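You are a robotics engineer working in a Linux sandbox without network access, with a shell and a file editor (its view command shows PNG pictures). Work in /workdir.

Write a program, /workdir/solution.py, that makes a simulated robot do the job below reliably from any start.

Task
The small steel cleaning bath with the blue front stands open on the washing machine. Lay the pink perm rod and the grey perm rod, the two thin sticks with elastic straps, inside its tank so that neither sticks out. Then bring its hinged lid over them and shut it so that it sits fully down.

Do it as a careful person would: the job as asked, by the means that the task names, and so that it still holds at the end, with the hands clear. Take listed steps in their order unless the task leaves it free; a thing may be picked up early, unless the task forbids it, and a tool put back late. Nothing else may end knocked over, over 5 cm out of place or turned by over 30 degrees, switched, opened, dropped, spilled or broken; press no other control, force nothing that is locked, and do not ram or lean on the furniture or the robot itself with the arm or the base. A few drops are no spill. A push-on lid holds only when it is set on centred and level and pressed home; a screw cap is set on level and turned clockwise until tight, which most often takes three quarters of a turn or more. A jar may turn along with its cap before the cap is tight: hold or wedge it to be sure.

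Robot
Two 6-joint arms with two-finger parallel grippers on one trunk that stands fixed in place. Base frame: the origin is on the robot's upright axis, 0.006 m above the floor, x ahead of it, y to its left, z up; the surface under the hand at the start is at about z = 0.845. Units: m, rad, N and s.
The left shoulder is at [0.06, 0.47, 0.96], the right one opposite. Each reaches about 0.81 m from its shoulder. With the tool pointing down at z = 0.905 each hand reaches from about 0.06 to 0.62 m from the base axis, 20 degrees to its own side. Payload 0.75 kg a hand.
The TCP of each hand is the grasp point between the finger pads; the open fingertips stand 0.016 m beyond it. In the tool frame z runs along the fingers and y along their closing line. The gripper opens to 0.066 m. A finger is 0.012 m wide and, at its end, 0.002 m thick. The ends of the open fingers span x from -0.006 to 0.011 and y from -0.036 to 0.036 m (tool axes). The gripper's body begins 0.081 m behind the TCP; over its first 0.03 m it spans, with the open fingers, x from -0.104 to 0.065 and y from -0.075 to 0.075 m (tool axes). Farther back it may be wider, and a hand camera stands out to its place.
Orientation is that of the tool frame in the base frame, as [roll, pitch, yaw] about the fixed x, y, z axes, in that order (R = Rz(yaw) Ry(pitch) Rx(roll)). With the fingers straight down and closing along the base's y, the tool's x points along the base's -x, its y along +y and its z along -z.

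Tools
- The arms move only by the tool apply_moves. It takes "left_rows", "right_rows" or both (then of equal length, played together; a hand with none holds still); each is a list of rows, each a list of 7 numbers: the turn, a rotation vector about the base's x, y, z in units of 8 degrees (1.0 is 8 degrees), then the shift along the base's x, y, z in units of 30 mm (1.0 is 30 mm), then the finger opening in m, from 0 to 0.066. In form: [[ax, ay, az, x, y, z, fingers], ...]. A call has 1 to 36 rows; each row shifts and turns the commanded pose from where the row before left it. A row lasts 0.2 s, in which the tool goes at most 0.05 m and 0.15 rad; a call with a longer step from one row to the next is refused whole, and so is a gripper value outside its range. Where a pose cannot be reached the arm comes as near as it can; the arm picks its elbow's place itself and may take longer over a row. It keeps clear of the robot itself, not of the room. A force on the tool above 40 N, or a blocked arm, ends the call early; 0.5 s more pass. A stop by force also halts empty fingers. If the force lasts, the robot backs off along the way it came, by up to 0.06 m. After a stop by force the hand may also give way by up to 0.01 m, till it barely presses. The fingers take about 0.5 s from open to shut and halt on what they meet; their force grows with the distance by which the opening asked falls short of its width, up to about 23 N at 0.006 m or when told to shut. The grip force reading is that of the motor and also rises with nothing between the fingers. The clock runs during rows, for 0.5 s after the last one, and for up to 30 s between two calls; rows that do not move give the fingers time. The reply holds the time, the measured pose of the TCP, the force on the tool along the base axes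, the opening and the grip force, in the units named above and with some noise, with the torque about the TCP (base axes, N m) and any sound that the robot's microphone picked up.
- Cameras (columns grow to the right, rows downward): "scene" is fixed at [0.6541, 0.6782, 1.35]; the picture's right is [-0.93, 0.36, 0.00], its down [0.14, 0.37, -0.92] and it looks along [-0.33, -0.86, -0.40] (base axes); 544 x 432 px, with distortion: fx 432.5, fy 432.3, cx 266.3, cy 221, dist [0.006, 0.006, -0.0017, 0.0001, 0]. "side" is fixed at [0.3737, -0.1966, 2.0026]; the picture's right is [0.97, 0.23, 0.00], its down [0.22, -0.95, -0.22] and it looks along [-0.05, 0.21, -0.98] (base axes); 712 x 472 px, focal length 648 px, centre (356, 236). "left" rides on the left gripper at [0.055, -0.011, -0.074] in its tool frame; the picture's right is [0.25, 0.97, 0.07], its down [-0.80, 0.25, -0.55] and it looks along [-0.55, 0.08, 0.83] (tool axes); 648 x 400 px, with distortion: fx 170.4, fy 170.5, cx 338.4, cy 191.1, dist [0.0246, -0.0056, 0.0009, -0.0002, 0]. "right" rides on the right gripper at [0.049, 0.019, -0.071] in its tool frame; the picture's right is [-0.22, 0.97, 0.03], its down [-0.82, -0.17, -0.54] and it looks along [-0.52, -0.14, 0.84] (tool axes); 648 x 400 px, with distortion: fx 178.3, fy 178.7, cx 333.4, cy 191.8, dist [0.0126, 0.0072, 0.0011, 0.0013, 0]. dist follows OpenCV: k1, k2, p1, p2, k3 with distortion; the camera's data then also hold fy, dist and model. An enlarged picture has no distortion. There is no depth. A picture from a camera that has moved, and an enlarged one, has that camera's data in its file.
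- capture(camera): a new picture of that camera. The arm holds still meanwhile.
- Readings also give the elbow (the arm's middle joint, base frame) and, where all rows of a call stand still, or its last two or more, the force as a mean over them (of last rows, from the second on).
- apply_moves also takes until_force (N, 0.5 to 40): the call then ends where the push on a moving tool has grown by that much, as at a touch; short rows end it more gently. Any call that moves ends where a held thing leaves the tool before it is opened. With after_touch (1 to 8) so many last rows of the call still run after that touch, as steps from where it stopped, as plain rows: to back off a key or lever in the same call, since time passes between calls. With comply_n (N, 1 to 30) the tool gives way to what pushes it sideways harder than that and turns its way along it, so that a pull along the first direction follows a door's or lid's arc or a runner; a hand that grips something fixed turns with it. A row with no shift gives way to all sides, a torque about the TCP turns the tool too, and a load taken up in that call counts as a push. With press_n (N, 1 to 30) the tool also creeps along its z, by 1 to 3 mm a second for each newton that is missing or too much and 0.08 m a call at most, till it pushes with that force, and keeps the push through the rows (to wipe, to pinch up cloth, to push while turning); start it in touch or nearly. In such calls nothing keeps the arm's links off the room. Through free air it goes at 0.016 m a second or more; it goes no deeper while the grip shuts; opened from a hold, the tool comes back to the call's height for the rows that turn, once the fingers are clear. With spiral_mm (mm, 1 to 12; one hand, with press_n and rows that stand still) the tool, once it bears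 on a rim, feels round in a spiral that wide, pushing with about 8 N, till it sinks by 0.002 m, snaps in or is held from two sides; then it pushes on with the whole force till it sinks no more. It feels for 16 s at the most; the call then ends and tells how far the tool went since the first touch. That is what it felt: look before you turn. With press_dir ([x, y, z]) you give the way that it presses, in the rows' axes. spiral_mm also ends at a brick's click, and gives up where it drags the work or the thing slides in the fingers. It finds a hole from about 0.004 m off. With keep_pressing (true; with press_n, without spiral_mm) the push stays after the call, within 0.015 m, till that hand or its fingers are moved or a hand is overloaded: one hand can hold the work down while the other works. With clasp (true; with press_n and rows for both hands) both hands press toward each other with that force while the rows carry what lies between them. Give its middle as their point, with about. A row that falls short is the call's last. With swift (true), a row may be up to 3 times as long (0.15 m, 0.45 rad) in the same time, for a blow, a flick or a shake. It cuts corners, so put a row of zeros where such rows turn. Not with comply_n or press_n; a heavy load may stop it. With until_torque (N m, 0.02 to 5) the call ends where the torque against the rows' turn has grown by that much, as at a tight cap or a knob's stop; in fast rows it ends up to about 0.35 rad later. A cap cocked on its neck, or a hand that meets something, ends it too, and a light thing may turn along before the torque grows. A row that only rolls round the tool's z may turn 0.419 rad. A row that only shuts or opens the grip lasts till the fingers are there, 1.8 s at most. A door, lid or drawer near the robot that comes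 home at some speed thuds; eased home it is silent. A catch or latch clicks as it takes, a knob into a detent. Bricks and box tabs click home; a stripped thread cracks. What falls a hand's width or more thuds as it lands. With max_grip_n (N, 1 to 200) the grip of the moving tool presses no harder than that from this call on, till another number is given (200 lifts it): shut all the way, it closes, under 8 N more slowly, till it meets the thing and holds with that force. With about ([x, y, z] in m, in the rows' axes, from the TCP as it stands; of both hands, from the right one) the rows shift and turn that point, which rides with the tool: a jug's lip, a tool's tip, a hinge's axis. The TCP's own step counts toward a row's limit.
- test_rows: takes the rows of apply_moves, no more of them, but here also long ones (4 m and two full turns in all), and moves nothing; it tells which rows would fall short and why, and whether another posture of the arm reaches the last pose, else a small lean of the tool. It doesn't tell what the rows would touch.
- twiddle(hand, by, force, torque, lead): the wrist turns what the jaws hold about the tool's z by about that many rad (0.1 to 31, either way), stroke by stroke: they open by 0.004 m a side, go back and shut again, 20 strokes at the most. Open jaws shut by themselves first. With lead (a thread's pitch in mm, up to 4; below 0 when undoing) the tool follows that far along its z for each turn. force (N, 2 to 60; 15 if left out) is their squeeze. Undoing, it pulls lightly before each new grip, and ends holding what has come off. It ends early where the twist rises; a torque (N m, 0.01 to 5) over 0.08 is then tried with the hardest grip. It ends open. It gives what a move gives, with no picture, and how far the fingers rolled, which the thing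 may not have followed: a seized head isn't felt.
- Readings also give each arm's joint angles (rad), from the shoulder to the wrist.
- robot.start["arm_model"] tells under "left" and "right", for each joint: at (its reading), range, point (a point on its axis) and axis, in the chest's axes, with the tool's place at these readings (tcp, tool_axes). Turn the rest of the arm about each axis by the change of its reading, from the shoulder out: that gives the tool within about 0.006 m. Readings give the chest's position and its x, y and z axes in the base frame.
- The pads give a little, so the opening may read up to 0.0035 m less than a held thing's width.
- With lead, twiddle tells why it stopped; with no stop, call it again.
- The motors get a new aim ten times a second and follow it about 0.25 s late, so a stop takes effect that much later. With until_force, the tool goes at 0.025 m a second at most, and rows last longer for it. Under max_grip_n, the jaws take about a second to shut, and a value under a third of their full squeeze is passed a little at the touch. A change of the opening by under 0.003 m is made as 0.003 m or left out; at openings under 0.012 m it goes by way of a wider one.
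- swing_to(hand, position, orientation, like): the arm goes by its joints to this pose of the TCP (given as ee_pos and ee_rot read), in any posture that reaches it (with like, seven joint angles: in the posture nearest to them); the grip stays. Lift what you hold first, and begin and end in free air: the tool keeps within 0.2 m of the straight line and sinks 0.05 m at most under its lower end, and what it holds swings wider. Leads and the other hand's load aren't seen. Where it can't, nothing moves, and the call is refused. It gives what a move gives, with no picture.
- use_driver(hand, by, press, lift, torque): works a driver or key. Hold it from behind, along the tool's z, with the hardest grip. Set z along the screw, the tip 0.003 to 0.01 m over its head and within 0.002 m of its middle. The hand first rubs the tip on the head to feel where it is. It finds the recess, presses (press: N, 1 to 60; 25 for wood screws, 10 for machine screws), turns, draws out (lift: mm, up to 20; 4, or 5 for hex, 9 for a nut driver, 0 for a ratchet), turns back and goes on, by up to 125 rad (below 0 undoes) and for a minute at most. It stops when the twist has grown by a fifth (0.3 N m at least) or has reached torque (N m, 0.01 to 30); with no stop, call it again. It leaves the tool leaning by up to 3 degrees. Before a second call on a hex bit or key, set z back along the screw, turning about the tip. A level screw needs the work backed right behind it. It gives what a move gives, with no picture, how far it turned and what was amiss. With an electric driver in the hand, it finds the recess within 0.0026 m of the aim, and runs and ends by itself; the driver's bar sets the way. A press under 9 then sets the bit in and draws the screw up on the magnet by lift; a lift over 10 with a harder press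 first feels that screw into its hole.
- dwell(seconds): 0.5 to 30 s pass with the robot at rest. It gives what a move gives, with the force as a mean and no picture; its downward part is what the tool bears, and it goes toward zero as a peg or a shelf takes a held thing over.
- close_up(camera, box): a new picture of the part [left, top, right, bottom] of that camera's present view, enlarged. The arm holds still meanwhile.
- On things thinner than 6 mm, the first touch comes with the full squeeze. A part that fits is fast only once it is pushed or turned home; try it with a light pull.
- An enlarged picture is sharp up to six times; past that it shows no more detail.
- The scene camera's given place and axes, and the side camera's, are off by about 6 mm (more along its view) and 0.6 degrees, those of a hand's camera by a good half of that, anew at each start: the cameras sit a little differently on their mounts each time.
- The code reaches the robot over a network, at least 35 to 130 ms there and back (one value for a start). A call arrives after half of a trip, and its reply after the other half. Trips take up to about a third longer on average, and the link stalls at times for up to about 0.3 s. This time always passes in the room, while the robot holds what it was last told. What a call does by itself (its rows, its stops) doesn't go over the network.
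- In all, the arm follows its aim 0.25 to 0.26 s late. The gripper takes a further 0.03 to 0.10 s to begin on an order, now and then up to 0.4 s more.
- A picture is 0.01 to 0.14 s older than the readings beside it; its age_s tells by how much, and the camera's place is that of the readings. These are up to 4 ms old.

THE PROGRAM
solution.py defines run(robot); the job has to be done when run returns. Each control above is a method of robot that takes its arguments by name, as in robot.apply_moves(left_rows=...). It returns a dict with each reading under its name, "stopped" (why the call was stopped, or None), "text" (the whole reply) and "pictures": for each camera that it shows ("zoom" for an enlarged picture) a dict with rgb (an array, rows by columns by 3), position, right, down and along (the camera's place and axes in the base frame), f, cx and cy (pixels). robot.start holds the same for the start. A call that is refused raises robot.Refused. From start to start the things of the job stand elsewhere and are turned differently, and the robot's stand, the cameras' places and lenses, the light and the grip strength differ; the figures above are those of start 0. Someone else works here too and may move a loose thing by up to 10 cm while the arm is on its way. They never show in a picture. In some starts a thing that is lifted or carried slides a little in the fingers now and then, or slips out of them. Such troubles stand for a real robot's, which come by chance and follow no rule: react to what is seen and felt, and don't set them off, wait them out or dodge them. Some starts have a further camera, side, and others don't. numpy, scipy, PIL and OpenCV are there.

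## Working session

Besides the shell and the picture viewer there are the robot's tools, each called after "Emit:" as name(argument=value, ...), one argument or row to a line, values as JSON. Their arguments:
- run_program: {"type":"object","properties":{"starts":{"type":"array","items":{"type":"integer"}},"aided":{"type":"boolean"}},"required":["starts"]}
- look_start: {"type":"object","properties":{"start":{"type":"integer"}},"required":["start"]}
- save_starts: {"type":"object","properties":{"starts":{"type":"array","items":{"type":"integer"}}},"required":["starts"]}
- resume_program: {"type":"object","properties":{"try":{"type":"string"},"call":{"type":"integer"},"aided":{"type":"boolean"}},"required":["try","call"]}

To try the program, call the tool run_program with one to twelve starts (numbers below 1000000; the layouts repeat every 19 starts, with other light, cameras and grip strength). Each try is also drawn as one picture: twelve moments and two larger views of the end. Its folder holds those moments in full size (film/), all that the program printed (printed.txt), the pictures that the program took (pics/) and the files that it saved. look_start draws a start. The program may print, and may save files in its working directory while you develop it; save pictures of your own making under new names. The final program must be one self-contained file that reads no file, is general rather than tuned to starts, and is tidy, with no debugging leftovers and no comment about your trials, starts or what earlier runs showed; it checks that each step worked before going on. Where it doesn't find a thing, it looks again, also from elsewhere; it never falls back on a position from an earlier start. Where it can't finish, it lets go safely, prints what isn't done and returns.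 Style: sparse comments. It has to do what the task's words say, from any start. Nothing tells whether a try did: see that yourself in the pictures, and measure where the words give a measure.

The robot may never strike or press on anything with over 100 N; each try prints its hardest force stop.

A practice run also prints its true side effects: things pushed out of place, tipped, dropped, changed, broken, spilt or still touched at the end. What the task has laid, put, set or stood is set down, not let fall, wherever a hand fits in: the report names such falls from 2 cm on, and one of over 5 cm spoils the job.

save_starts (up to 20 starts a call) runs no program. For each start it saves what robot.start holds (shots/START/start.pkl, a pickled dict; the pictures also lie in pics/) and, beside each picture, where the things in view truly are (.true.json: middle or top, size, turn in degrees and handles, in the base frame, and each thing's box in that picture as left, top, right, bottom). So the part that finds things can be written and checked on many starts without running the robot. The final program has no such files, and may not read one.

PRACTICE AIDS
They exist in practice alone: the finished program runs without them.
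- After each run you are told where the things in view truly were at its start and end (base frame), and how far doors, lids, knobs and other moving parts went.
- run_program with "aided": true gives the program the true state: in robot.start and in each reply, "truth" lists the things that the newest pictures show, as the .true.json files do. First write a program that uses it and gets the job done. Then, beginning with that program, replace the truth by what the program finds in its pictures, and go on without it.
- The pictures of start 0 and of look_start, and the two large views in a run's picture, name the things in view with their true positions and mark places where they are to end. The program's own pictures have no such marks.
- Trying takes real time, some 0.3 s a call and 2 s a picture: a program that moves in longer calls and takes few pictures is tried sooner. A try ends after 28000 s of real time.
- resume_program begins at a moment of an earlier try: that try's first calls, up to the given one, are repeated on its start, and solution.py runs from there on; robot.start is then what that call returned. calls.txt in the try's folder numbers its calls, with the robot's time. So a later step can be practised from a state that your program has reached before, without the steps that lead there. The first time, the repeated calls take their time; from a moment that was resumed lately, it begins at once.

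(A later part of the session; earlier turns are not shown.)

```bash
cd /workdir && cat src/6_job.py
```

```text
# ---------------------------------------------------------------- the job

MAX_ROUNDS, MAX_SETBACKS = 14, 7
SHUT, HALF_OPEN, OPEN = np.radians([2, 46, 69])
FAINT_ROD, SURE_ROD = {"pink": 0.2, "grey": 0.42}, {"pink": 0.4, "grey": 0.56}
SEARCH_SPOTS = [(0.42, 0.22), (0.62, 0.18), (0.33, 0.04), (0.45, 0.38), (0.66, 0.02), (0.66, 0.36)]
NO_LOAD = np.zeros((0, 3))


def note(*words):
    pass


def lookout(arm, point=None):
    """A high posture that faces a point, or straight ahead."""
    ahead = X if point is None else point - arm.model.shoulder
    return np.array([arm.model.sense * np.arctan2(ahead[1], ahead[0]), -0.35, 1.25, 0, 1.9, 0])


def raise_arm(arm, point=None):
    arm.follow(np.linspace(arm.joints, lookout(arm, point), 15), 0.04)


class Job:
    def __init__(self, robot):
        self.rig = Rig(robot)
        self.scene = None
        self.overviews = {}
        self.busy = None  # the arm that is over the top
        self.held = None  # the grip in which it holds a rod
        self.transfers = {}  # by colour, the last one begun
        self.released = set()  # colours let go inside the tank

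    @property
    def bath(self):
        return self.scene.bath

    # ---- getting about

    def nearest_arm(self, point):
        return min(self.rig.arms, key=lambda arm: norm(point - arm.model.shoulder))

    def other_arm(self, arm):
        return next(other for other in self.rig.arms if other is not arm)

    def engage(self, arm):
        """Only one arm at a time is over the top."""
        if self.busy not in (None, arm):
            self.busy.follow(plan_route(self.busy, self.scene, lookout(self.busy), NO_LOAD)[0], 0.04)
            if self.busy.opening < WIDE_OPEN:
                self.busy.set_opening(WIDE_OPEN)
        self.busy = arm

    def travel(self, arm, pose, load=NO_LOAD, berth=-np.inf):
        """Go to a pose, or as far toward it as leaves the hand that berth."""
        self.engage(arm)
        if np.abs(arm.joints_for(*pose) - arm.joints).max() > 0.35:
            arm.leave_posture()
        postures, room = plan_route(arm, self.scene, arm.joints_for(*pose), load)
        if room.min() < min(room[0], room[-1], 0.02) - 0.012:
            raise Setback(f"the {arm.name} arm finds no clear way")
        arm.follow(postures[:max([1, *np.flatnonzero(room > berth)]) + 1])

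    def back_off(self):
        """After a setback: free the hand, keep a rod that it holds, and see where the bath is."""
        arm = self.busy
        if arm:
            if self.held and not arm.holds_rod:
                self.held = None
                arm.set_opening(np.clip(arm.gap + 0.008, RELEASE_GAP, WIDE_OPEN))
            place, axes = arm.true_pose
            if place[2] < self.bath.z + 0.3:
                arm.rise(0.045 * (Z - axes[:, 2]))
            if not self.held:
                self.engage(None)
        if self.scene:
            self.follow_bath()

    def persist(self, step, *arguments):
        """Repeat a step till it reports success."""
        setbacks, troubled = 0, False
        for _ in range(MAX_ROUNDS):
            try:
                if troubled:
                    self.back_off()
                troubled = False
                if setbacks >= MAX_SETBACKS:
                    break
                if step(*arguments):
                    return True
            except (Setback, self.rig.robot.Refused) as setback:
                print("Setback:", setback)
                note("SETBACK", setback)
                setbacks, troubled = setbacks + getattr(setback, "weight", 1), True
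        return False

    # ---- the bath

    def place_bath(self, bath, views):
        self.scene, self.overviews = Scene(bath), {}
        self.map_top(*views)

    def find_bath(self):
        """Find the bath from afar. The hands look too where one camera is all there is, or in doubt."""
        views = [camera.look() for camera in self.rig.fixed_cameras]
        found = len(views) > 1 and not self.scene and locate_bath(views)
        if not found:
            for arm in self.rig.arms:
                raise_arm(arm, LIKELY_BATH.top)
                views.append(arm.camera.look(LIKELY_BATH.top, 0.3))
                raise_arm(arm)
            found = locate_bath(views)
        if not found:
            raise NotFound("the bath is not to be seen")
        note("bath", found[0], [edge_match(found[0], view) for view in found[1]])
        self.place_bath(*found)

    def survey(self):
        """Find the bath, then fit it and all cameras to each other by close views."""
        self.busy = None
        for camera in self.rig.fixed_cameras:
            camera.forget()
        for arm in self.rig.arms:
            arm.forget()
            raise_arm(arm)
        self.find_bath()
        views = [camera.look(self.bath.top, 0.22) for camera in self.rig.fixed_cameras]
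        for arm in self.rig.arms:
            self.travel(arm, plan_look(arm, self.scene, self.bath.top, distances=(0.34, 0.5)))
            views.append(arm.camera.look(self.bath.top, 0.28))
        bath, views = refine_bath([self.bath], views) or (self.bath, views)
        note("bath", bath, [edge_match(bath, view) for view in views])
        if not all(shows_bath(view, bath) for view in views if view.camera.arm):
            raise Setback("the hands do not see the bath where it should be")
        for k, view in enumerate(views):
            if view.camera.arm:
                view.camera.arm.calibrate(view, bath.top)
            else:
                view.camera.learn(view)
                views[k] = self.overviews[view.camera.name].fixed(view.fix)
        self.place_bath(bath, views)
        return True

    def bath_has_moved(self):
        views = [self.rig.fixed_cameras[-1].look(self.bath.top, 0.3)]
        stayed, fitted = fit_bath(self.bath, views, self.bath, SAME_BATH, (3, 3, 2, 2))
        note("watch", *edge_match(stayed, *fitted))
        if edge_match(stayed, *fitted)[0] > 0.65:
            return False
        found, refitted = track_bath(self.bath, views)
        note("track", found, evidence(found, refitted), evidence(stayed, fitted))
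        return evidence(found, refitted) > max(evidence(stayed, fitted), 0) + 0.15 and found.shift_from(self.bath) > 0.008

    def watch_bath(self):
        if self.bath_has_moved():
            raise Setback("the bath is not where it was")

    def follow_bath(self, *hand_views):
        """Find the bath anew if it has been moved, and measure its lid."""
        if self.bath_has_moved():
            views = [camera.look() for camera in self.rig.fixed_cameras]
            self.place_bath(*track_bath(self.bath, views))
        views = [camera.look(self.bath.top, 0.2) for camera in self.rig.fixed_cameras]
        self.scene.bath = measure_lid(self.bath, [*views, *hand_views])
        note("follow", self.bath)

    def sight_bath(self, arm, point=None, radius=0.18):
        """Learn the hand's error from how its camera sees the bath. Returns the view, or None if it doesn't fit."""
        view = arm.camera.look(self.bath.top if point is None else point, radius)
        bath, view = register(self.bath, view)
        note("register", arm.name, *edge_match(bath, view), np.degrees(view.fix[:3]), view.fix[3:] * 1e3)
        if not shows_bath(view, bath):
            return None
        arm.calibrate(view, self.bath.top)
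        note("zeros", np.degrees(arm.zeros), arm.base_shift * 1e3)
        return view

    def check_bath(self, arm):
        view = self.sight_bath(arm)
        if not view:
            raise Setback(f"the {arm.name} hand does not see the bath where it should be")
        return view

    def map_top(self, *views):
        self.overviews.update({view.camera.name: view for view in views})
        views = list(self.overviews.values())
        self.scene.mugs = find_mugs(views, self.bath)
        self.scene.unfit = cloud(find_unfit(views, self.bath) + ROD_HEIGHT * Z)
        note("mugs", self.scene.mugs)

    # ---- finding the rods

    def search_views(self):
        self.engage(None)
        for camera in reversed(self.rig.fixed_cameras):
            view = camera.look()
            self.map_top(view)
            yield view, vec(0.5, 0, self.bath.z + ROD_HEIGHT), 0.45
        for (x, y), side in itertools.product(SEARCH_SPOTS, (1, -1)):
            spot = vec(x, side * y, self.bath.z + ROD_HEIGHT)
            arm = self.nearest_arm(spot)
            self.travel(arm, plan_look(arm, self.scene, spot, distances=(0.42, 0.55)))
            yield arm.camera.look(spot, 0.2), spot, 0.25

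    def sight_rod(self, camera, rod, radius=0.14, reach=0.075):
        """Look closely for a rod near where it should be."""
        view = camera.look(rod.middle, radius)
        for seen in search_rod(view, self.bath, rod.colour, rod.middle, reach):
            note("spot", camera.name, seen)
            if seen.match < FAINT_ROD[rod.colour]:
                break
            if rod.colour == "pink" or lies_on_top(view, self.bath, seen):
                return Sighting(view, seen, 0.018 if camera.arm else 0.006)
        return None

    def sight_rod_again(self, rod, earlier):
        """Look at a rod with the nearer hand, from another side than in the earlier sightings."""
        arm = self.nearest_arm(rod.middle)
        self.travel(arm, plan_look(arm, self.scene, rod.middle, earlier))
        overview = self.sight_bath(arm, (rod.middle + self.bath.top) / 2, 0.3)
        if overview:
            self.map_top(overview)
        sighting = self.sight_rod(arm.camera, rod)
        if not sighting or abs(wrap(sighting.rod.yaw - rod.yaw, np.pi)) > 0.4:
            return None
        return replace(sighting, doubt=0.008) if overview else sighting

    def find_rod(self, colour):
        """Two sightings that agree on where the rod lies."""
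        doubtful = []
        for view, centre, reach in self.search_views():
            firsts = []
            for guess in search_rod(view, self.bath, colour, centre, reach):
                if guess.match > FAINT_ROD[colour] and not any(first.rod.match > 0.7 for first in firsts):
                    firsts += filter(None, [self.sight_rod(view.camera, guess, reach=0.03)])
            for first in sorted(firsts, key=lambda sighting: -sighting.rod.match)[:2]:
                second = self.sight_rod_again(first.rod, [view.origin] if view.camera.arm else [])
                if second and merged([first, second]).match > SURE_ROD[colour]:
                    return [first, second]
                if second and colour not in self.released:
                    doubtful.append([first, second])
        return max(doubtful, key=lambda pair: merged(pair).match, default=None)

    def map_cord(self, sightings):
        """Map the cord round a rod, from up to two more sides where it is near."""
        rod, eyes = merged(sightings), [sighting.view.origin for sighting in sightings]
        while True:
            self.scene.cord = cloud(find_cord([sighting.aligned(rod.middle) for sighting in sightings], self.bath, rod))
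            note("cord", self.scene.cord.n, cloud_distance(self.scene.cord, rod.points, 1).min())
            if len(eyes) == 4 or norm((self.scene.cord.data - rod.middle)[:, :2]).min() > 0.07:
                return
            sightings = [*sightings, *filter(None, [self.sight_rod_again(rod, eyes)])]
            eyes.append(self.busy.lens_pose[0])

    def tank_views(self, spot):
        if self.busy:
            yield self.sight_bath(self.busy)
        eyes = []
        for arm in sorted(self.rig.arms * 2, key=lambda arm: arm is not self.busy):
            self.travel(arm, plan_look(arm, self.scene, spot, eyes, (0.24, 0.45)))
            view = self.check_bath(arm)
            eyes.append(view.origin)
            yield view

    def see_in_tank(self, colour):
        """Whether the rod is seen afloat with both ends within the tank's walls."""
        middle = self.bath.foot + FLOAT_LEVEL * Z
        spot = vec(*self.transfers[colour].middle[:2], middle[2])
        for view in filter(None, self.tank_views((spot + middle) / 2)):
            for centre, reach in ((spot, 0.02), (middle, 0.07)):
                for rod in search_rod(view, self.bath, colour, centre, reach):
                    note("in tank", rod, spot)
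                    if rod.match > 0.44 and tank_room(self.bath.to_own(rod.points)).min() > 0:
                        self.scene.laid = cloud(rod.points)
                        return True
        return False

    # ---- moving the rods

    def plan_transfer(self, colour, arm, price, least):
        handed_over = colour in self.transfers and not self.transfers[colour].into_tank and not self.held
        plan = plan_transfer(arm, self.other_arm(arm), self.scene, price, least, not handed_over)
        note("plan", arm.name, least, plan.cost, plan.grip, plan.into_tank, self.scene.distance(posed(*plan.drop.path(4), arm.shape(RELEASE_GAP))).min())
        return plan

    def choose_transfer(self, rod):
        plans = []
        for arm in self.rig.arms:
            if norm((rod.middle - arm.model.shoulder)[:2]) < 0.78:
                price, least = grip_prices(arm, self.scene, rod)
                if least < TOO_HARD:
                    plans.append(self.plan_transfer(rod.colour, arm, price, least))
        plans = [plan for plan in plans if plan.cost < TOO_HARD]
        if not plans:
            raise Setback(f"neither arm can take the {rod.colour} rod to the tank")
        return min(plans, key=lambda plan: plan.cost)

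    def line_up(self, arm, rod, grip):
        """Bring the hand over the rod by its own camera, and return the reach down to it."""
        _, yaw, lean = plan_grasp(arm, self.scene, rod, grip)
        grasp = reach_for(grip, rod.middle, yaw, lean)
        self.travel(arm, grasp.hover)
        for tolerance in (0.04, 0.018, 0.012):
            arm.settle(*grasp.hover)
            sighting = self.sight_rod(arm.camera, rod, 0.085, 0.04)
            miss = norm(sighting.rod.middle - rod.middle) if sighting else np.inf
            if miss > tolerance or abs(wrap(sighting.rod.yaw - yaw, np.pi)) > 0.25:
                raise Setback(f"the {rod.colour} rod is not where it was")
            note("hover off", (sighting.rod.middle - rod.middle) * 1e3, np.degrees(wrap(sighting.rod.yaw - yaw, np.pi)), "lean", np.degrees(lean), "fix", sighting.aligned(rod.middle).fix[3:] * 1e3)
            arm.camera.learn(sighting.aligned(rod.middle))
            yaw += wrap(sighting.rod.yaw - yaw, np.pi)
            grasp = reach_for(grip, rod.middle, yaw, lean)
            if miss < 0.006:
                break
        return grasp

    def pick_up(self, rod, arm, grip):
        grasp = self.line_up(arm, rod, grip)
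        self.watch_bath()
        self.scene.failed_reaches.append(grasp)
        arm.set_opening(GRASP_GAP)
        tip_drop = abs(grasp.axes[2, 1]) * GRASP_GAP / 2  # of the lower fingertip, when the hand leans
        left = arm.lower(grasp, 0.018 - tip_drop) - tip_drop
        note("touch", left)
        if left > 0.022:
            raise Setback(f"the fingers do not get down to the {rod.colour} rod")
        self.held = grip
        arm.set_opening(0, 0.7 * tip_drop)
        note("gap", arm.gap)
        if not arm.holds_rod:
            raise Setback(f"the {rod.colour} rod is not between the fingers")
        self.scene.failed_reaches.pop()
        slide = plan_slide(arm, self.scene, grasp, grip)
        if slide.any():
            note("slide", slide)
            arm.rise(slide + 0.004 * Z)
        arm.rise(1.3 * grasp.lift)

    def lay_down(self, plan):
        arm, drop = plan.arm, plan.drop
        if plan.into_tank:
            self.travel(arm, drop.hover, plan.grip.points, 0.04)
            self.sight_bath(arm)
            self.watch_bath()
        self.travel(arm, drop.hover, plan.grip.points)
        arm.settle(*drop.hover)
        self.scene.failed_reaches.append(drop)
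        if plan.into_tank:
            self.check_bath(arm)
        if not arm.holds_rod:
            raise Setback("the rod has slipped out")
        left = arm.lower(drop, 0 if plan.into_tank else 0.025)
        note("drop left", left, (arm.true_pose[0] - drop.place) * 1e3, "gap", arm.gap)
        if left > 0.02:
            raise Setback("the rod does not get down to its place")
        self.scene.failed_reaches.pop()
        arm.set_opening(RELEASE_GAP)
        self.held = None
        arm.rise(drop.lift)
        arm.set_opening(WIDE_OPEN)

    def stow(self, colour):
        """Bring a rod one move nearer to lying in the tank, and tell whether it does."""
        if self.bath.lid < OPEN:
            raise NotFound("there is no way into the tank past its lid")
        if self.held:
            plan = self.plan_transfer(colour, self.busy, self.held.change_cost, 0)
        elif colour in self.transfers and self.transfers[colour].into_tank and self.see_in_tank(colour):
            return True
        elif sightings := self.find_rod(colour):
            self.released.discard(colour)
            self.map_cord(sightings)
            note("rod", merged(sightings))
            plan = self.choose_transfer(merged(sightings))
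            self.pick_up(merged(sightings), plan.arm, plan.grip)
        elif colour in self.released:
            print(f"The {colour} rod was let go inside the tank. It can't be made out there, but lies nowhere else.")
            return True
        else:
            raise NotFound(f"the {colour} rod is not to be seen")
        self.transfers[colour] = plan
        self.lay_down(plan)
        if plan.into_tank:
            self.released.add(colour)
        return False

    def clear_hands(self):
        """Set down what is still held and take the arms away."""
        if self.held:
            self.lay_down(plan_onto_top(self.busy, self.scene, self.held.change_cost))
        self.engage(None)
        return True

    # ---- the lid

    def push_lid(self):
        """Push the lid part of the way, or home, and tell whether it is seen to be fully down."""
        end = HALF_OPEN if self.bath.lid > OPEN else 0
        cost, arm, poses = cheapest(plan_stroke(arm, self.scene, end) for arm in self.rig.arms)
        note("stroke", arm.name, cost)
        if cost > TOO_HARD:
            raise Setback("neither arm can reach the lid")
        self.travel(arm, plan_look(arm, self.scene, self.bath.top))
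        self.check_bath(arm)
        arm.set_opening(0)
        self.travel(arm, poses[0])
        arm.settle(*poses[0])
        self.watch_bath()
        for pose in poses[1:-2]:
            arm.steer(*pose)
        if end:
            arm.steer(*poses[-2])
        else:
            arm.lower(Reach(*poses[-2], 0.02 * Z), 0.03, 0.01)
            note("lid left", arm.true_pose[0][2] - poses[-2][0][2])
        arm.rise(poses[-1][0] - poses[-2][0])
        self.scene.bath = replace(self.bath, lid=end)
        hand_views = []
        if end == 0:
            self.travel(arm, plan_look(arm, self.scene, self.bath.top + 0.01 * Z, [self.bath.top + Z]))
            hand_views += filter(None, [self.sight_bath(arm)])
        self.engage(None)
        self.follow_bath(*hand_views)
        if self.bath.lid > (OPEN if end else SHUT):
            raise Setback(f"the lid still stands at {np.degrees(self.bath.lid):.0f} degrees")
        return end == 0


def run(robot):
    job = Job(robot)
    outside = ["pink", "grey"]
    if job.persist(job.survey):
        for colour in ("pink", "grey"):
            if job.persist(job.stow, colour):
                outside.remove(colour)
            elif not job.persist(job.clear_hands):
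                break
        if not outside and not job.persist(job.stow, "pink"):  # it has to be there still
            outside.append("pink")
    shut = not outside and job.persist(job.push_lid)
    if not job.persist(job.clear_hands):
        print("Not done: the hands are not clear.")
    for colour in outside:
        print(f"Not done: the {colour} rod is not in the tank.")
    print("Both rods lie in the tank and the lid is shut." if shut else "Not done: the lid is not fully shut.")
```

```bash
cd /workdir && cat src/1_robot.py src/5_move.py; cat exp/wrap.py exp/rec.py
```

```text
"""Lay both perm rods in the cleaning bath and shut its lid."""
import copy
import itertools
from dataclasses import dataclass, replace
from functools import reduce

import cv2
import numpy as np
from scipy.interpolate import RegularGridInterpolator
from scipy.optimize import least_squares
from scipy.spatial import cKDTree
from scipy.spatial.transform import Rotation

X, Y, Z = np.eye(3)
WIDE_OPEN = 0.066
TIP = np.array([0.003, 0.0, 0.016])  # middle of the fingertips, tool frame
SURFACE = 0.85  # rough height of the work top
WORK_AREA = ((0.2, 0.9), (-0.5, 0.5))


class Setback(Exception):
    """A step did not work out."""
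    weight = 1


class NotFound(Setback):
    """A whole search was in vain."""
    weight = 4


# ---------------------------------------------------------------- geometry

def turn(vector):
    vector = np.asarray(vector, float)
    return Rotation.from_rotvec(vector.reshape(-1, 3)).as_matrix().reshape(vector.shape + (3,))


def about(axis, angle):
    return turn(scaled(angle, axis))


def turn_vector(matrix):
    return Rotation.from_matrix(matrix).as_rotvec()


def inverse(matrix):
    return np.swapaxes(matrix, -1, -2)


def norm(vector):
    return np.sqrt(np.einsum("...i,...i", vector, vector))


def unit(vector):
    return vector / np.maximum(norm(vector), 1e-9)[..., None]


def vec(*parts):
    return np.stack(np.broadcast_arrays(*parts), -1).astype(float)


def scaled(factors, vectors):
    return np.asarray(factors)[..., None] * vectors


def posed(place, axes, points):
    """Points of the tool frame in the base frame."""
    return place[..., None, :] + points @ inverse(axes)


def grid(*axes):
    return np.stack(np.meshgrid(*axes, indexing="ij"), -1).reshape(-1, len(axes))


def wrap(angle, period=2 * np.pi):
    return (angle + period / 2) % period - period / 2


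def corner_distance(*beyond):
    """Signed distance from a solid, given how far a point lies beyond each of its square-set faces."""
    return np.sqrt(sum(np.maximum(way, 0) ** 2 for way in beyond)) + np.minimum(reduce(np.maximum, beyond), 0)


def box_distance(points, centre, half):
    return corner_distance(*[np.abs(points[..., k] - centre[k]) - half[k] for k in range(len(half))])


def crowding(room, least, plenty):
    """A cost: 0 with plenty of room, 1 with the least that will do, rising steeply below that."""
    lack = np.maximum(plenty - room, 0) / (plenty - least)
    return np.where(lack < 1, lack ** 2, 15 * lack - 14)


def minimise(cost, bounds, size=50, rounds=50):
    """Differential evolution: the lowest cost within bounds and its parameters."""
    dice = np.random.default_rng(0)
    low, high = np.transpose(bounds)
    pool = dice.uniform(low, high, (20 * size, len(low)))
    costs = np.concatenate([cost(*part.T) for part in np.split(pool, 20)])
    pool, costs = pool[costs.argsort()[:size]], np.sort(costs)[:size]
    for k in range(rounds):
        leaders = pool[dice.choice(costs.argsort()[:max(5, size - 2 * k)], size)]
        first, second = pool[dice.integers(size, size=(2, size))]
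        trials = pool + dice.uniform(0.2, 0.8, (size, 1)) * (leaders - pool + first - second)
        nudged = pool + dice.normal(size=pool.shape) * (high - low) * 0.06 * (1 - k / rounds)
        trials = np.clip(np.where(dice.random((size, 1)) < 0.3 + k / rounds, trials, nudged), low, high)
        trial_costs = cost(*trials.T)
        better = trial_costs < costs
        pool[better], costs[better] = trials[better], trial_costs[better]
    return costs.min(), pool[costs.argmin()]


def peaks(places, scores, spacing, count):
    """Indices of the best scores whose places lie at least spacing apart."""
    scores, found = np.array(scores, float), []
    while len(found) < count and np.isfinite(scores).any():
        found.append(int(scores.argmax()))
        scores[(np.abs(places - places[found[-1]]) < spacing).all(1)] = -np.inf
    return found


# ---------------------------------------------------------------- the robot's shape and joints

def loft(*sections, spacing=0.014):
    """Points on a solid given by rectangular sections (z, x from, x to, y from, y to)."""
    points = []
    for first, second in itertools.pairwise(sections):
        for z, x0, x1, y0, y1 in np.linspace(first, second, 2 + int(abs(first[0] - second[0]) / spacing)):
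            layer = grid(np.linspace(x0, x1, 2 + int((x1 - x0) / spacing)),
                         np.linspace(y0, y1, 2 + int((y1 - y0) / spacing)), [z])
            points.append(layer[np.isin(layer[:, 0], (x0, x1)) | np.isin(layer[:, 1], (y0, y1))])
    return np.unique(np.vstack(points).round(4), axis=0)


FINGER = loft((0.016, -0.004, 0.010, 0, 0.002), (-0.020, -0.019, 0.020, 0.002, 0.017),
              (-0.048, -0.029, 0.031, 0.005, 0.026), (-0.076, -0.021, 0.021, 0.006, 0.026))
PALM = [loft((-0.075, -0.021, 0.021, -0.076, 0.076), (-0.100, -0.024, 0.024, -0.076, 0.076), spacing=0.02),
        loft((-0.096, -0.106, -0.095, -0.025, 0.025), (-0.118, -0.117, -0.035, -0.025, 0.025),
             (-0.140, -0.080, -0.035, -0.025, 0.025), spacing=0.026),
        loft((-0.100, -0.036, 0.034, -0.033, 0.033), (-0.220, -0.033, 0.033, -0.033, 0.033), spacing=0.036)]
CAMERA_BODY = loft((0.005, -0.012, 0.012, -0.013, 0.013), (-0.022, -0.012, 0.014, -0.013, 0.013))
FINGER_POINTS = 2 * len(FINGER)


class Kinematics:
    """Closed-form kinematics of one arm; joint vectors leave out the fixed third joint."""

    def __init__(self, model, chest):
        points, angles = np.array(model["point"]), model["at"]
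        self.sense = np.sign(model["axis"][0][2])
        self.shoulder = points[1] + chest
        self.upper = norm(points[3] - points[1])
        self.fore = norm(points[5] - points[3])
        self.hand = norm(np.array(model["tcp"]) - points[5])
        self.kink = angles[3] - np.arccos(unit(points[3] - points[1]) @ unit(points[5] - points[3]))
        self.low, self.high = np.delete(model["range"], 2, 0).T

    def forward(self, joints):
        """TCP, tool axes and elbow."""
        q = np.moveaxis(joints, -1, 0)
        pan = about(Z, self.sense * q[0])
        elbow = self.shoulder + self.upper * (pan @ about(Y, q[1] + self.kink))[..., 2]
        fore = pan @ about(Y, q[1] + q[2])
        axes = fore @ about(Z, self.sense * q[3]) @ about(Y, q[4]) @ about(Z, self.sense * q[5])
        return elbow + self.fore * fore[..., 2] + self.hand * axes[..., 2], axes, elbow

    def solve(self, place, axes):
        """Joints for a pose; a pose out of reach gives an overstretched elbow."""
        wrist = place - self.hand * axes[..., 2] - self.shoulder
        pan = np.arctan2(wrist[..., 1], wrist[..., 0])
        cosine = (norm(wrist) ** 2 - self.upper ** 2 - self.fore ** 2) / (2 * self.upper * self.fore)
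        bend = np.arccos(np.clip(cosine, -1, 1)) - np.maximum(cosine - 1, 0)
        lift = (np.arctan2(norm(wrist[..., :2]), wrist[..., 2])
                - np.arctan2(self.fore * np.sin(bend), self.upper + self.fore * np.cos(bend)))
        rest = inverse(about(Z, pan) @ about(Y, lift + bend)) @ axes
        return vec(self.sense * pan, lift - self.kink, bend + self.kink,
                   self.sense * np.arctan2(rest[..., 1, 2], rest[..., 0, 2]),
                   np.arccos(np.clip(rest[..., 2, 2], -1, 1)),
                   self.sense * np.arctan2(rest[..., 2, 1], -rest[..., 2, 0]))

    def strain(self, joints):
        """A cost that grows near the joints' ends and near a straight elbow or wrist."""
        return (crowding(np.minimum(joints - self.low, self.high - joints).min(-1), 0.08, 0.3)
                + crowding(joints[..., 2] - self.kink, 0.5, 0.9) + crowding(joints[..., 4], 0.3, 0.6)
                + crowding(-np.abs(joints[..., 3]), -1.9, -1.4))

    def dragged(self, joints, senses):
        """The pose to aim at, so that joints that move in these senses get there against their friction."""
        span = self.upper * np.sin(joints[1] + self.kink) + self.fore * np.sin(joints[1] + joints[2])
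        return self.forward(joints + [0.0025 * senses[0], 0.037 * span * (senses[1] - 1), 0.004 * senses[2], 0, 0, 0])[:2]

    def links(self, joints):
        """Points along the middle of the upper arm and the forearm."""
        place, axes, elbow = self.forward(joints)
        return (np.linspace(self.shoulder, elbow, 5, axis=-2),
                np.linspace(elbow, place - self.hand * axes[..., 2], 10, axis=-2))


# ---------------------------------------------------------------- moving and looking

TURN_UNIT, SHIFT_UNIT, MAX_ROWS = np.radians(8), 0.03, 36
SIGHT = unit(np.array([-0.25, 0, 1]))  # where a hand's camera sees past the fingers, tool frame
MAX_PUSH = np.array([[0.008, 0.008, 0.025], [0.05, 0.05, 0.05]])
FIXED_SLACK, HAND_SLACK = np.repeat((0.012, 0.008), 3), np.repeat((0.06, 0.01), 3)  # doubt in turn and place
ARM_SLACK = np.array([0.02, 0.01, 0.01, 0.05, 0.035, 0.06, 0.012, 0.012, 0.006])  # in the joints' zeros and the base's place


def picture_pose(picture):
    return np.array(picture["position"], float), np.column_stack([picture[key] for key in ("right", "down", "along")])


class Camera:
    """A camera and what is known of the error in its pose. A hand shares the error of its camera."""

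    def __init__(self, rig, name, arm=None):
        self.rig, self.name, self.arm = rig, name, arm
        self.first_picture = rig.robot.start["pictures"][name]
        self.forget()

    def forget(self):
        self.twist, self.shift = np.eye(3), np.zeros(3)
        self.slack = HAND_SLACK if self.arm else FIXED_SLACK

    def true_pose(self, origin, axes):
        if not self.arm:
            return origin + self.shift, self.twist @ axes
        (place, tool), (true_place, true_tool) = self.arm.pose, self.arm.true_pose
        return true_place + true_tool @ tool.T @ (origin - place), true_tool @ tool.T @ axes

    def learn(self, view):
        """Take over the correction of a view that was taken from where the camera is now."""
        self.twist, self.shift = turn(view.fix[:3]) @ self.twist, self.shift + view.fix[3:]
        self.slack = HAND_SLACK * np.repeat((0.35, 0.6), 3) if self.arm else FIXED_SLACK / 10

    def look(self, point=None, radius=None):
        """A new view, enlarged round the point where that is possible."""
        box = self._box(point, radius) if radius else None
        if box:
            picture = self.rig.robot.close_up(camera=self.name, box=box)["pictures"]["zoom"]
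        else:
            picture = self.rig.robot.capture(camera=self.name)["pictures"][self.name]
        return View(self, picture, [part for arm in self.rig.arms for part in arm.parts()])

    def _box(self, point, radius):
        first = self.first_picture
        origin, axes = self.true_pose(*(self.arm.lens_pose if self.arm else picture_pose(first)))
        local, size = (point - origin) @ axes, np.array(np.shape(first["rgb"])[1::-1])
        if local[2] < radius:
            return None
        pixel = first["f"] * local[:2] / local[2] + (first["cx"], first["cy"])
        half = size * max(radius * first["f"] / local[2] / size[1], 1 / 12)
        if half[0] > 0.47 * size[0] or (pixel < 0).any() or (pixel > size).any():
            return None
        pixel = np.clip(pixel, half, size - half)
        return np.rint([*(pixel - half), *(pixel + half)]).astype(int).tolist()


class Arm:
    """One arm. Poses are (TCP, tool axes); pose and aim are as the motors read them, all others are true."""

    def __init__(self, rig, name):
        self.rig, self.name = rig, name
        self.model = Kinematics(rig.readings["arm_model"][name], rig.readings["chest position"])
        self.camera = Camera(rig, name, self)
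        self.forget()
        self.aim = place, axes = self.pose
        self.opening = min(self.gap, WIDE_OPEN)
        self.senses = np.zeros(6)  # in which the joints moved last
        self.leads = [np.zeros((2, 3))]
        origin, lens_axes = picture_pose(self.camera.first_picture)
        self.lens, self.lens_axes = (origin - place) @ axes, axes.T @ lens_axes

    def forget(self):
        self.camera.forget()
        self.zeros, self.base_shift, self.bearings = np.zeros(6), np.zeros(3), []

    def calibrate(self, view, point):
        """Fit the joints' zero errors to all views that were corrected by a thing at a known point."""
        def misfit(errors):
            places, tools, _ = self.model.forward(postures + errors[:6])
            return np.concatenate([(posed(places + errors[6:], tools, rays[:, None])[:, 0] - points).ravel() / 0.003,
                                   turn_vector(tools @ inverse(attitudes)).ravel() / 0.014, errors / ARM_SLACK])

        axes = view.axes @ self.lens_axes.T
        place = view.origin - axes @ self.lens
        self.bearings.append((view.posture, axes, (point - place) @ axes, point))
        postures, attitudes, rays, points = map(np.array, zip(*self.bearings))
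        self.zeros, self.base_shift = np.split(least_squares(misfit, np.zeros(9), loss="soft_l1").x, [6])
        fitted_place, fitted_axes, _ = self.model.forward(view.posture + self.zeros)
        self.camera.learn(view)
        self.camera.twist = axes @ fitted_axes.T
        self.camera.shift = place - fitted_place + (axes - fitted_axes) @ self.lens

    def leave_posture(self):
        """Drop the part of the hand's correction that holds only where it was found."""
        self.camera.twist, self.camera.shift = np.eye(3), self.base_shift

    def _reading(self, key):
        return np.array(self.rig.readings[f"{self.name}_{key}"], float)

    @property
    def pose(self):
        return self._reading("ee_pos"), Rotation.from_euler("xyz", self._reading("ee_rot")).as_matrix()

    @property
    def joints(self):
        return self.model.solve(*self.pose) + self.zeros

    @property
    def lead(self):
        """The shift and the turn by which the aim is ahead of the tool, beyond what friction takes."""
        place, axes = self.model.dragged(self.joints - self.zeros, self.senses)
        return np.array([self.aim[0] - place, turn_vector(self.aim[1] @ axes.T)])

    @property
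    def push(self):
        """The lead beyond its usual one, as when the tool presses on something."""
        return self.lead - np.median(self.leads, 0)

    @property
    def gap(self):
        return float(self._reading("finger_gap"))

    @property
    def holds_rod(self):
        return self.opening == 0 and 0.003 < self.gap < 0.017

    @property
    def lens_pose(self):
        place, axes = self.pose
        return place + axes @ self.lens, axes @ self.lens_axes

    @property
    def true_pose(self):
        return self.true_pose_at(self.joints)

    def true_pose_at(self, joints):
        place, axes, _ = self.model.forward(joints)
        true_axes = self.camera.twist @ axes
        return place + self.camera.shift + (axes - true_axes) @ self.lens, true_axes

    def joints_for(self, place, true_axes):
        axes = self.camera.twist.T @ true_axes
        return self.model.solve(place - self.camera.shift - (axes - true_axes) @ self.lens, axes)

    def _hand_parts(self, gap):
        finger = FINGER + Y * gap / 2
        return [finger, finger * [1, -1, 1], *PALM]

    def shape(self, gap):
        return np.vstack([*self._hand_parts(gap), CAMERA_BODY + self.lens])

    def parts(self):
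        corners = grid(*[(-0.035, 0.035)] * 3)
        return ([posed(*self.true_pose, part) for part in self._hand_parts(self.gap)]
                + [(link[:, None] + corners).reshape(-1, 3) for link in self.model.links(self.joints)])

    def _play(self, aims, pace):
        rows = []
        for place, axes in aims:
            shift, spin = place - self.aim[0], turn_vector(axes @ self.aim[1].T)
            count = int(max(norm(shift) / pace, norm(spin) / min(0.14, 5 * pace))) + 1
            rows += [[*(spin / count / TURN_UNIT).tolist(), *(shift / count / SHIFT_UNIT).tolist(), self.opening]] * count
            self.aim = place, axes
        for first in range(0, len(rows), MAX_ROWS):
            reply = self.rig.robot.apply_moves(**{f"{self.name}_rows": rows[first:first + MAX_ROWS]})
            self.rig.readings.update(reply)
            if reply["stopped"]:
                self.aim = self.pose
                raise Setback(f"the {self.name} arm was stopped: {reply['stopped']}")

    def set_opening(self, opening, sink=0.0):
        self.opening = float(opening)
        place, axes = self.aim
        self._play([(place - share * sink * Z, axes) for share in (0.7, 1, 1, 1)], 1)

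    def follow(self, postures, pace=0.03, push=0.0):
        """Go through postures, taking up the joints' friction before each step."""
        shift, twist = np.median(self.leads, 0) + push
        aims = []
        for joints, onward in itertools.pairwise([self.joints, *postures, postures[-1], postures[-1]]):
            self.senses = np.clip(self.senses + (onward - joints) / 0.003, -1, 1)
            place, axes = self.model.dragged(joints - self.zeros, self.senses)
            aims.append((place + shift, turn(twist) @ axes))
        self._play(aims, pace)
        self.leads.append(self.lead)

    def steer(self, place, axes, pace=0.015):
        """Go to a pose nearby and make up for the present lag, but only gently to the side."""
        self.follow([self.joints_for(place, axes)], pace, np.clip(self.push, -MAX_PUSH, MAX_PUSH))

    def settle(self, place, axes, tolerance=0.004):
        for _ in range(4):
            if norm(self.push[0]) > 0.016:
                raise Setback(f"something is in the way of the {self.name} hand")
            now_place, now_axes = self.true_pose
            if norm(place - now_place) < tolerance and norm(turn_vector(axes @ now_axes.T)) < 10 * tolerance:
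                return
            self.steer(place, axes)

    def lower(self, reach, beyond, press=0.0055):
        """Go down a reach in steps, till that far beyond its end or till the tool bears on something
        and falls behind by press. Returns the height that is left."""
        def height():
            return self.true_pose[0][2] - reach.place[2]

        stalled, patience = 0.0, 0.02
        for _ in range(30):
            before = height()
            step = min(np.clip(0.5 * (before - 0.008), 0.004, 0.018), before + beyond)
            if step < 0.001 or stalled > patience:
                break
            self.steer(reach.place + reach.lift * max(before - step, 0) / reach.lift[2] + Z * min(before - step, 0),
                       reach.axes, 0.008)
            stalled += step - (before - height())
            if before - height() > 0.55 * step:
                stalled, patience = min(stalled, 0), press + 0.007 * (height() > 0.018)
            stalled = max(stalled, -0.004)
        self._play([(self.aim[0] + Z * max(stalled - 0.003, 0), self.aim[1])], 0.01)
        return height()

    def rise(self, lift):
        place, axes = self.true_pose
        for share in (0.15, 0.35, 0.65, 1.0):
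            self.steer(place + share * lift, axes)


class Rig:
    """The robot with its newest readings."""

    def __init__(self, robot):
        self.robot = robot
        self.readings = dict(robot.start)
        self.arms = [Arm(self, name) for name in ("left", "right")]
        self.fixed_cameras = [Camera(self, name) for name in ("scene", "side") if name in robot.start["pictures"]]



import time as _t, traceback as _tb
_run = run
def _fmt(w):
    if isinstance(w,(float,np.floating)): return f'{w:.4g}'
    if isinstance(w,np.ndarray): return np.array2string(w,precision=3 if np.abs(w).max(initial=0)<1.5 else 1,suppress_small=True,max_line_width=300)
    if isinstance(w,Rod): return f'<{w.colour} {_fmt(w.middle)} {np.degrees(w.yaw):.0f} h{w.half*1e3:.1f} m{w.match:.2f}>'
    if isinstance(w,Bath): return f'<bath {_fmt(w.foot)} {np.degrees(w.yaw):.1f} lid {np.degrees(w.lid):.1f}>'
    if isinstance(w,Grip): return f'<off {w.offset*1e3:.0f} pitch {np.degrees(w.pitch):.0f}>'
    if isinstance(w,(list,tuple)): return '('+' '.join(map(_fmt,w))+')'
    return str(w)
def run(robot):
    global note, REC
    REC = robot = Rec(robot, drop=DROP); f=open('log.txt','w'); t0=_t.time()
    def note(*w): print(f'{robot.n:3d} {_t.time()-t0:3.0f}s',*map(_fmt,w),file=f,flush=True)
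    D=open('dump.pkl','wb')
    def slim(a):
        if isinstance(a,View): return dict(view=1,name=a.camera.name,rgb=np.clip(np.rint(np.exp(a.tone)-12),0,255).astype('u1'),free=np.packbits(a.free),**{k:getattr(a,k) for k in('focal','middle','origin','axes','given_origin','given_axes','fix','slack','size')})
        if isinstance(a,(Bath,Rod)): return dict(cls=type(a).__name__,**a.__dict__)
        if isinstance(a,(list,tuple)): return [slim(x) for x in a]
        return a
    def spy(name):
        g=globals()[name]
        def h(*a):
            r=g(*a); _pk.dump((name,robot.n,slim(a),slim(r)),D); D.flush(); return r
        globals()[name]=h
    for n in ('search_rod','find_cord','measure_lid'): spy(n)
    try: _run(robot)
    except Exception as e:
        note(_tb.format_exc()); print('EXC',repr(e))
    note('end')

import pickle as _pk
class Rec:
    def __init__(s,r,drop=()):
        s.r=r; s.Refused=r.Refused; s.n=0; s.start=dict(r.start); s.start['pictures']={k:v for k,v in r.start['pictures'].items() if k not in drop}
        s.f=open('rec.pkl','wb'); _pk.dump(('start',{},s.start),s.f); s.truth=r.start.get('truth')
    def __getattr__(s,n):
        def f(**k):
            o=getattr(s.r,n)(**k); s.n+=1; _pk.dump((n,k,o),s.f); s.f.flush(); s.truth=o.get('truth',s.truth)
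            return o
        return f
```

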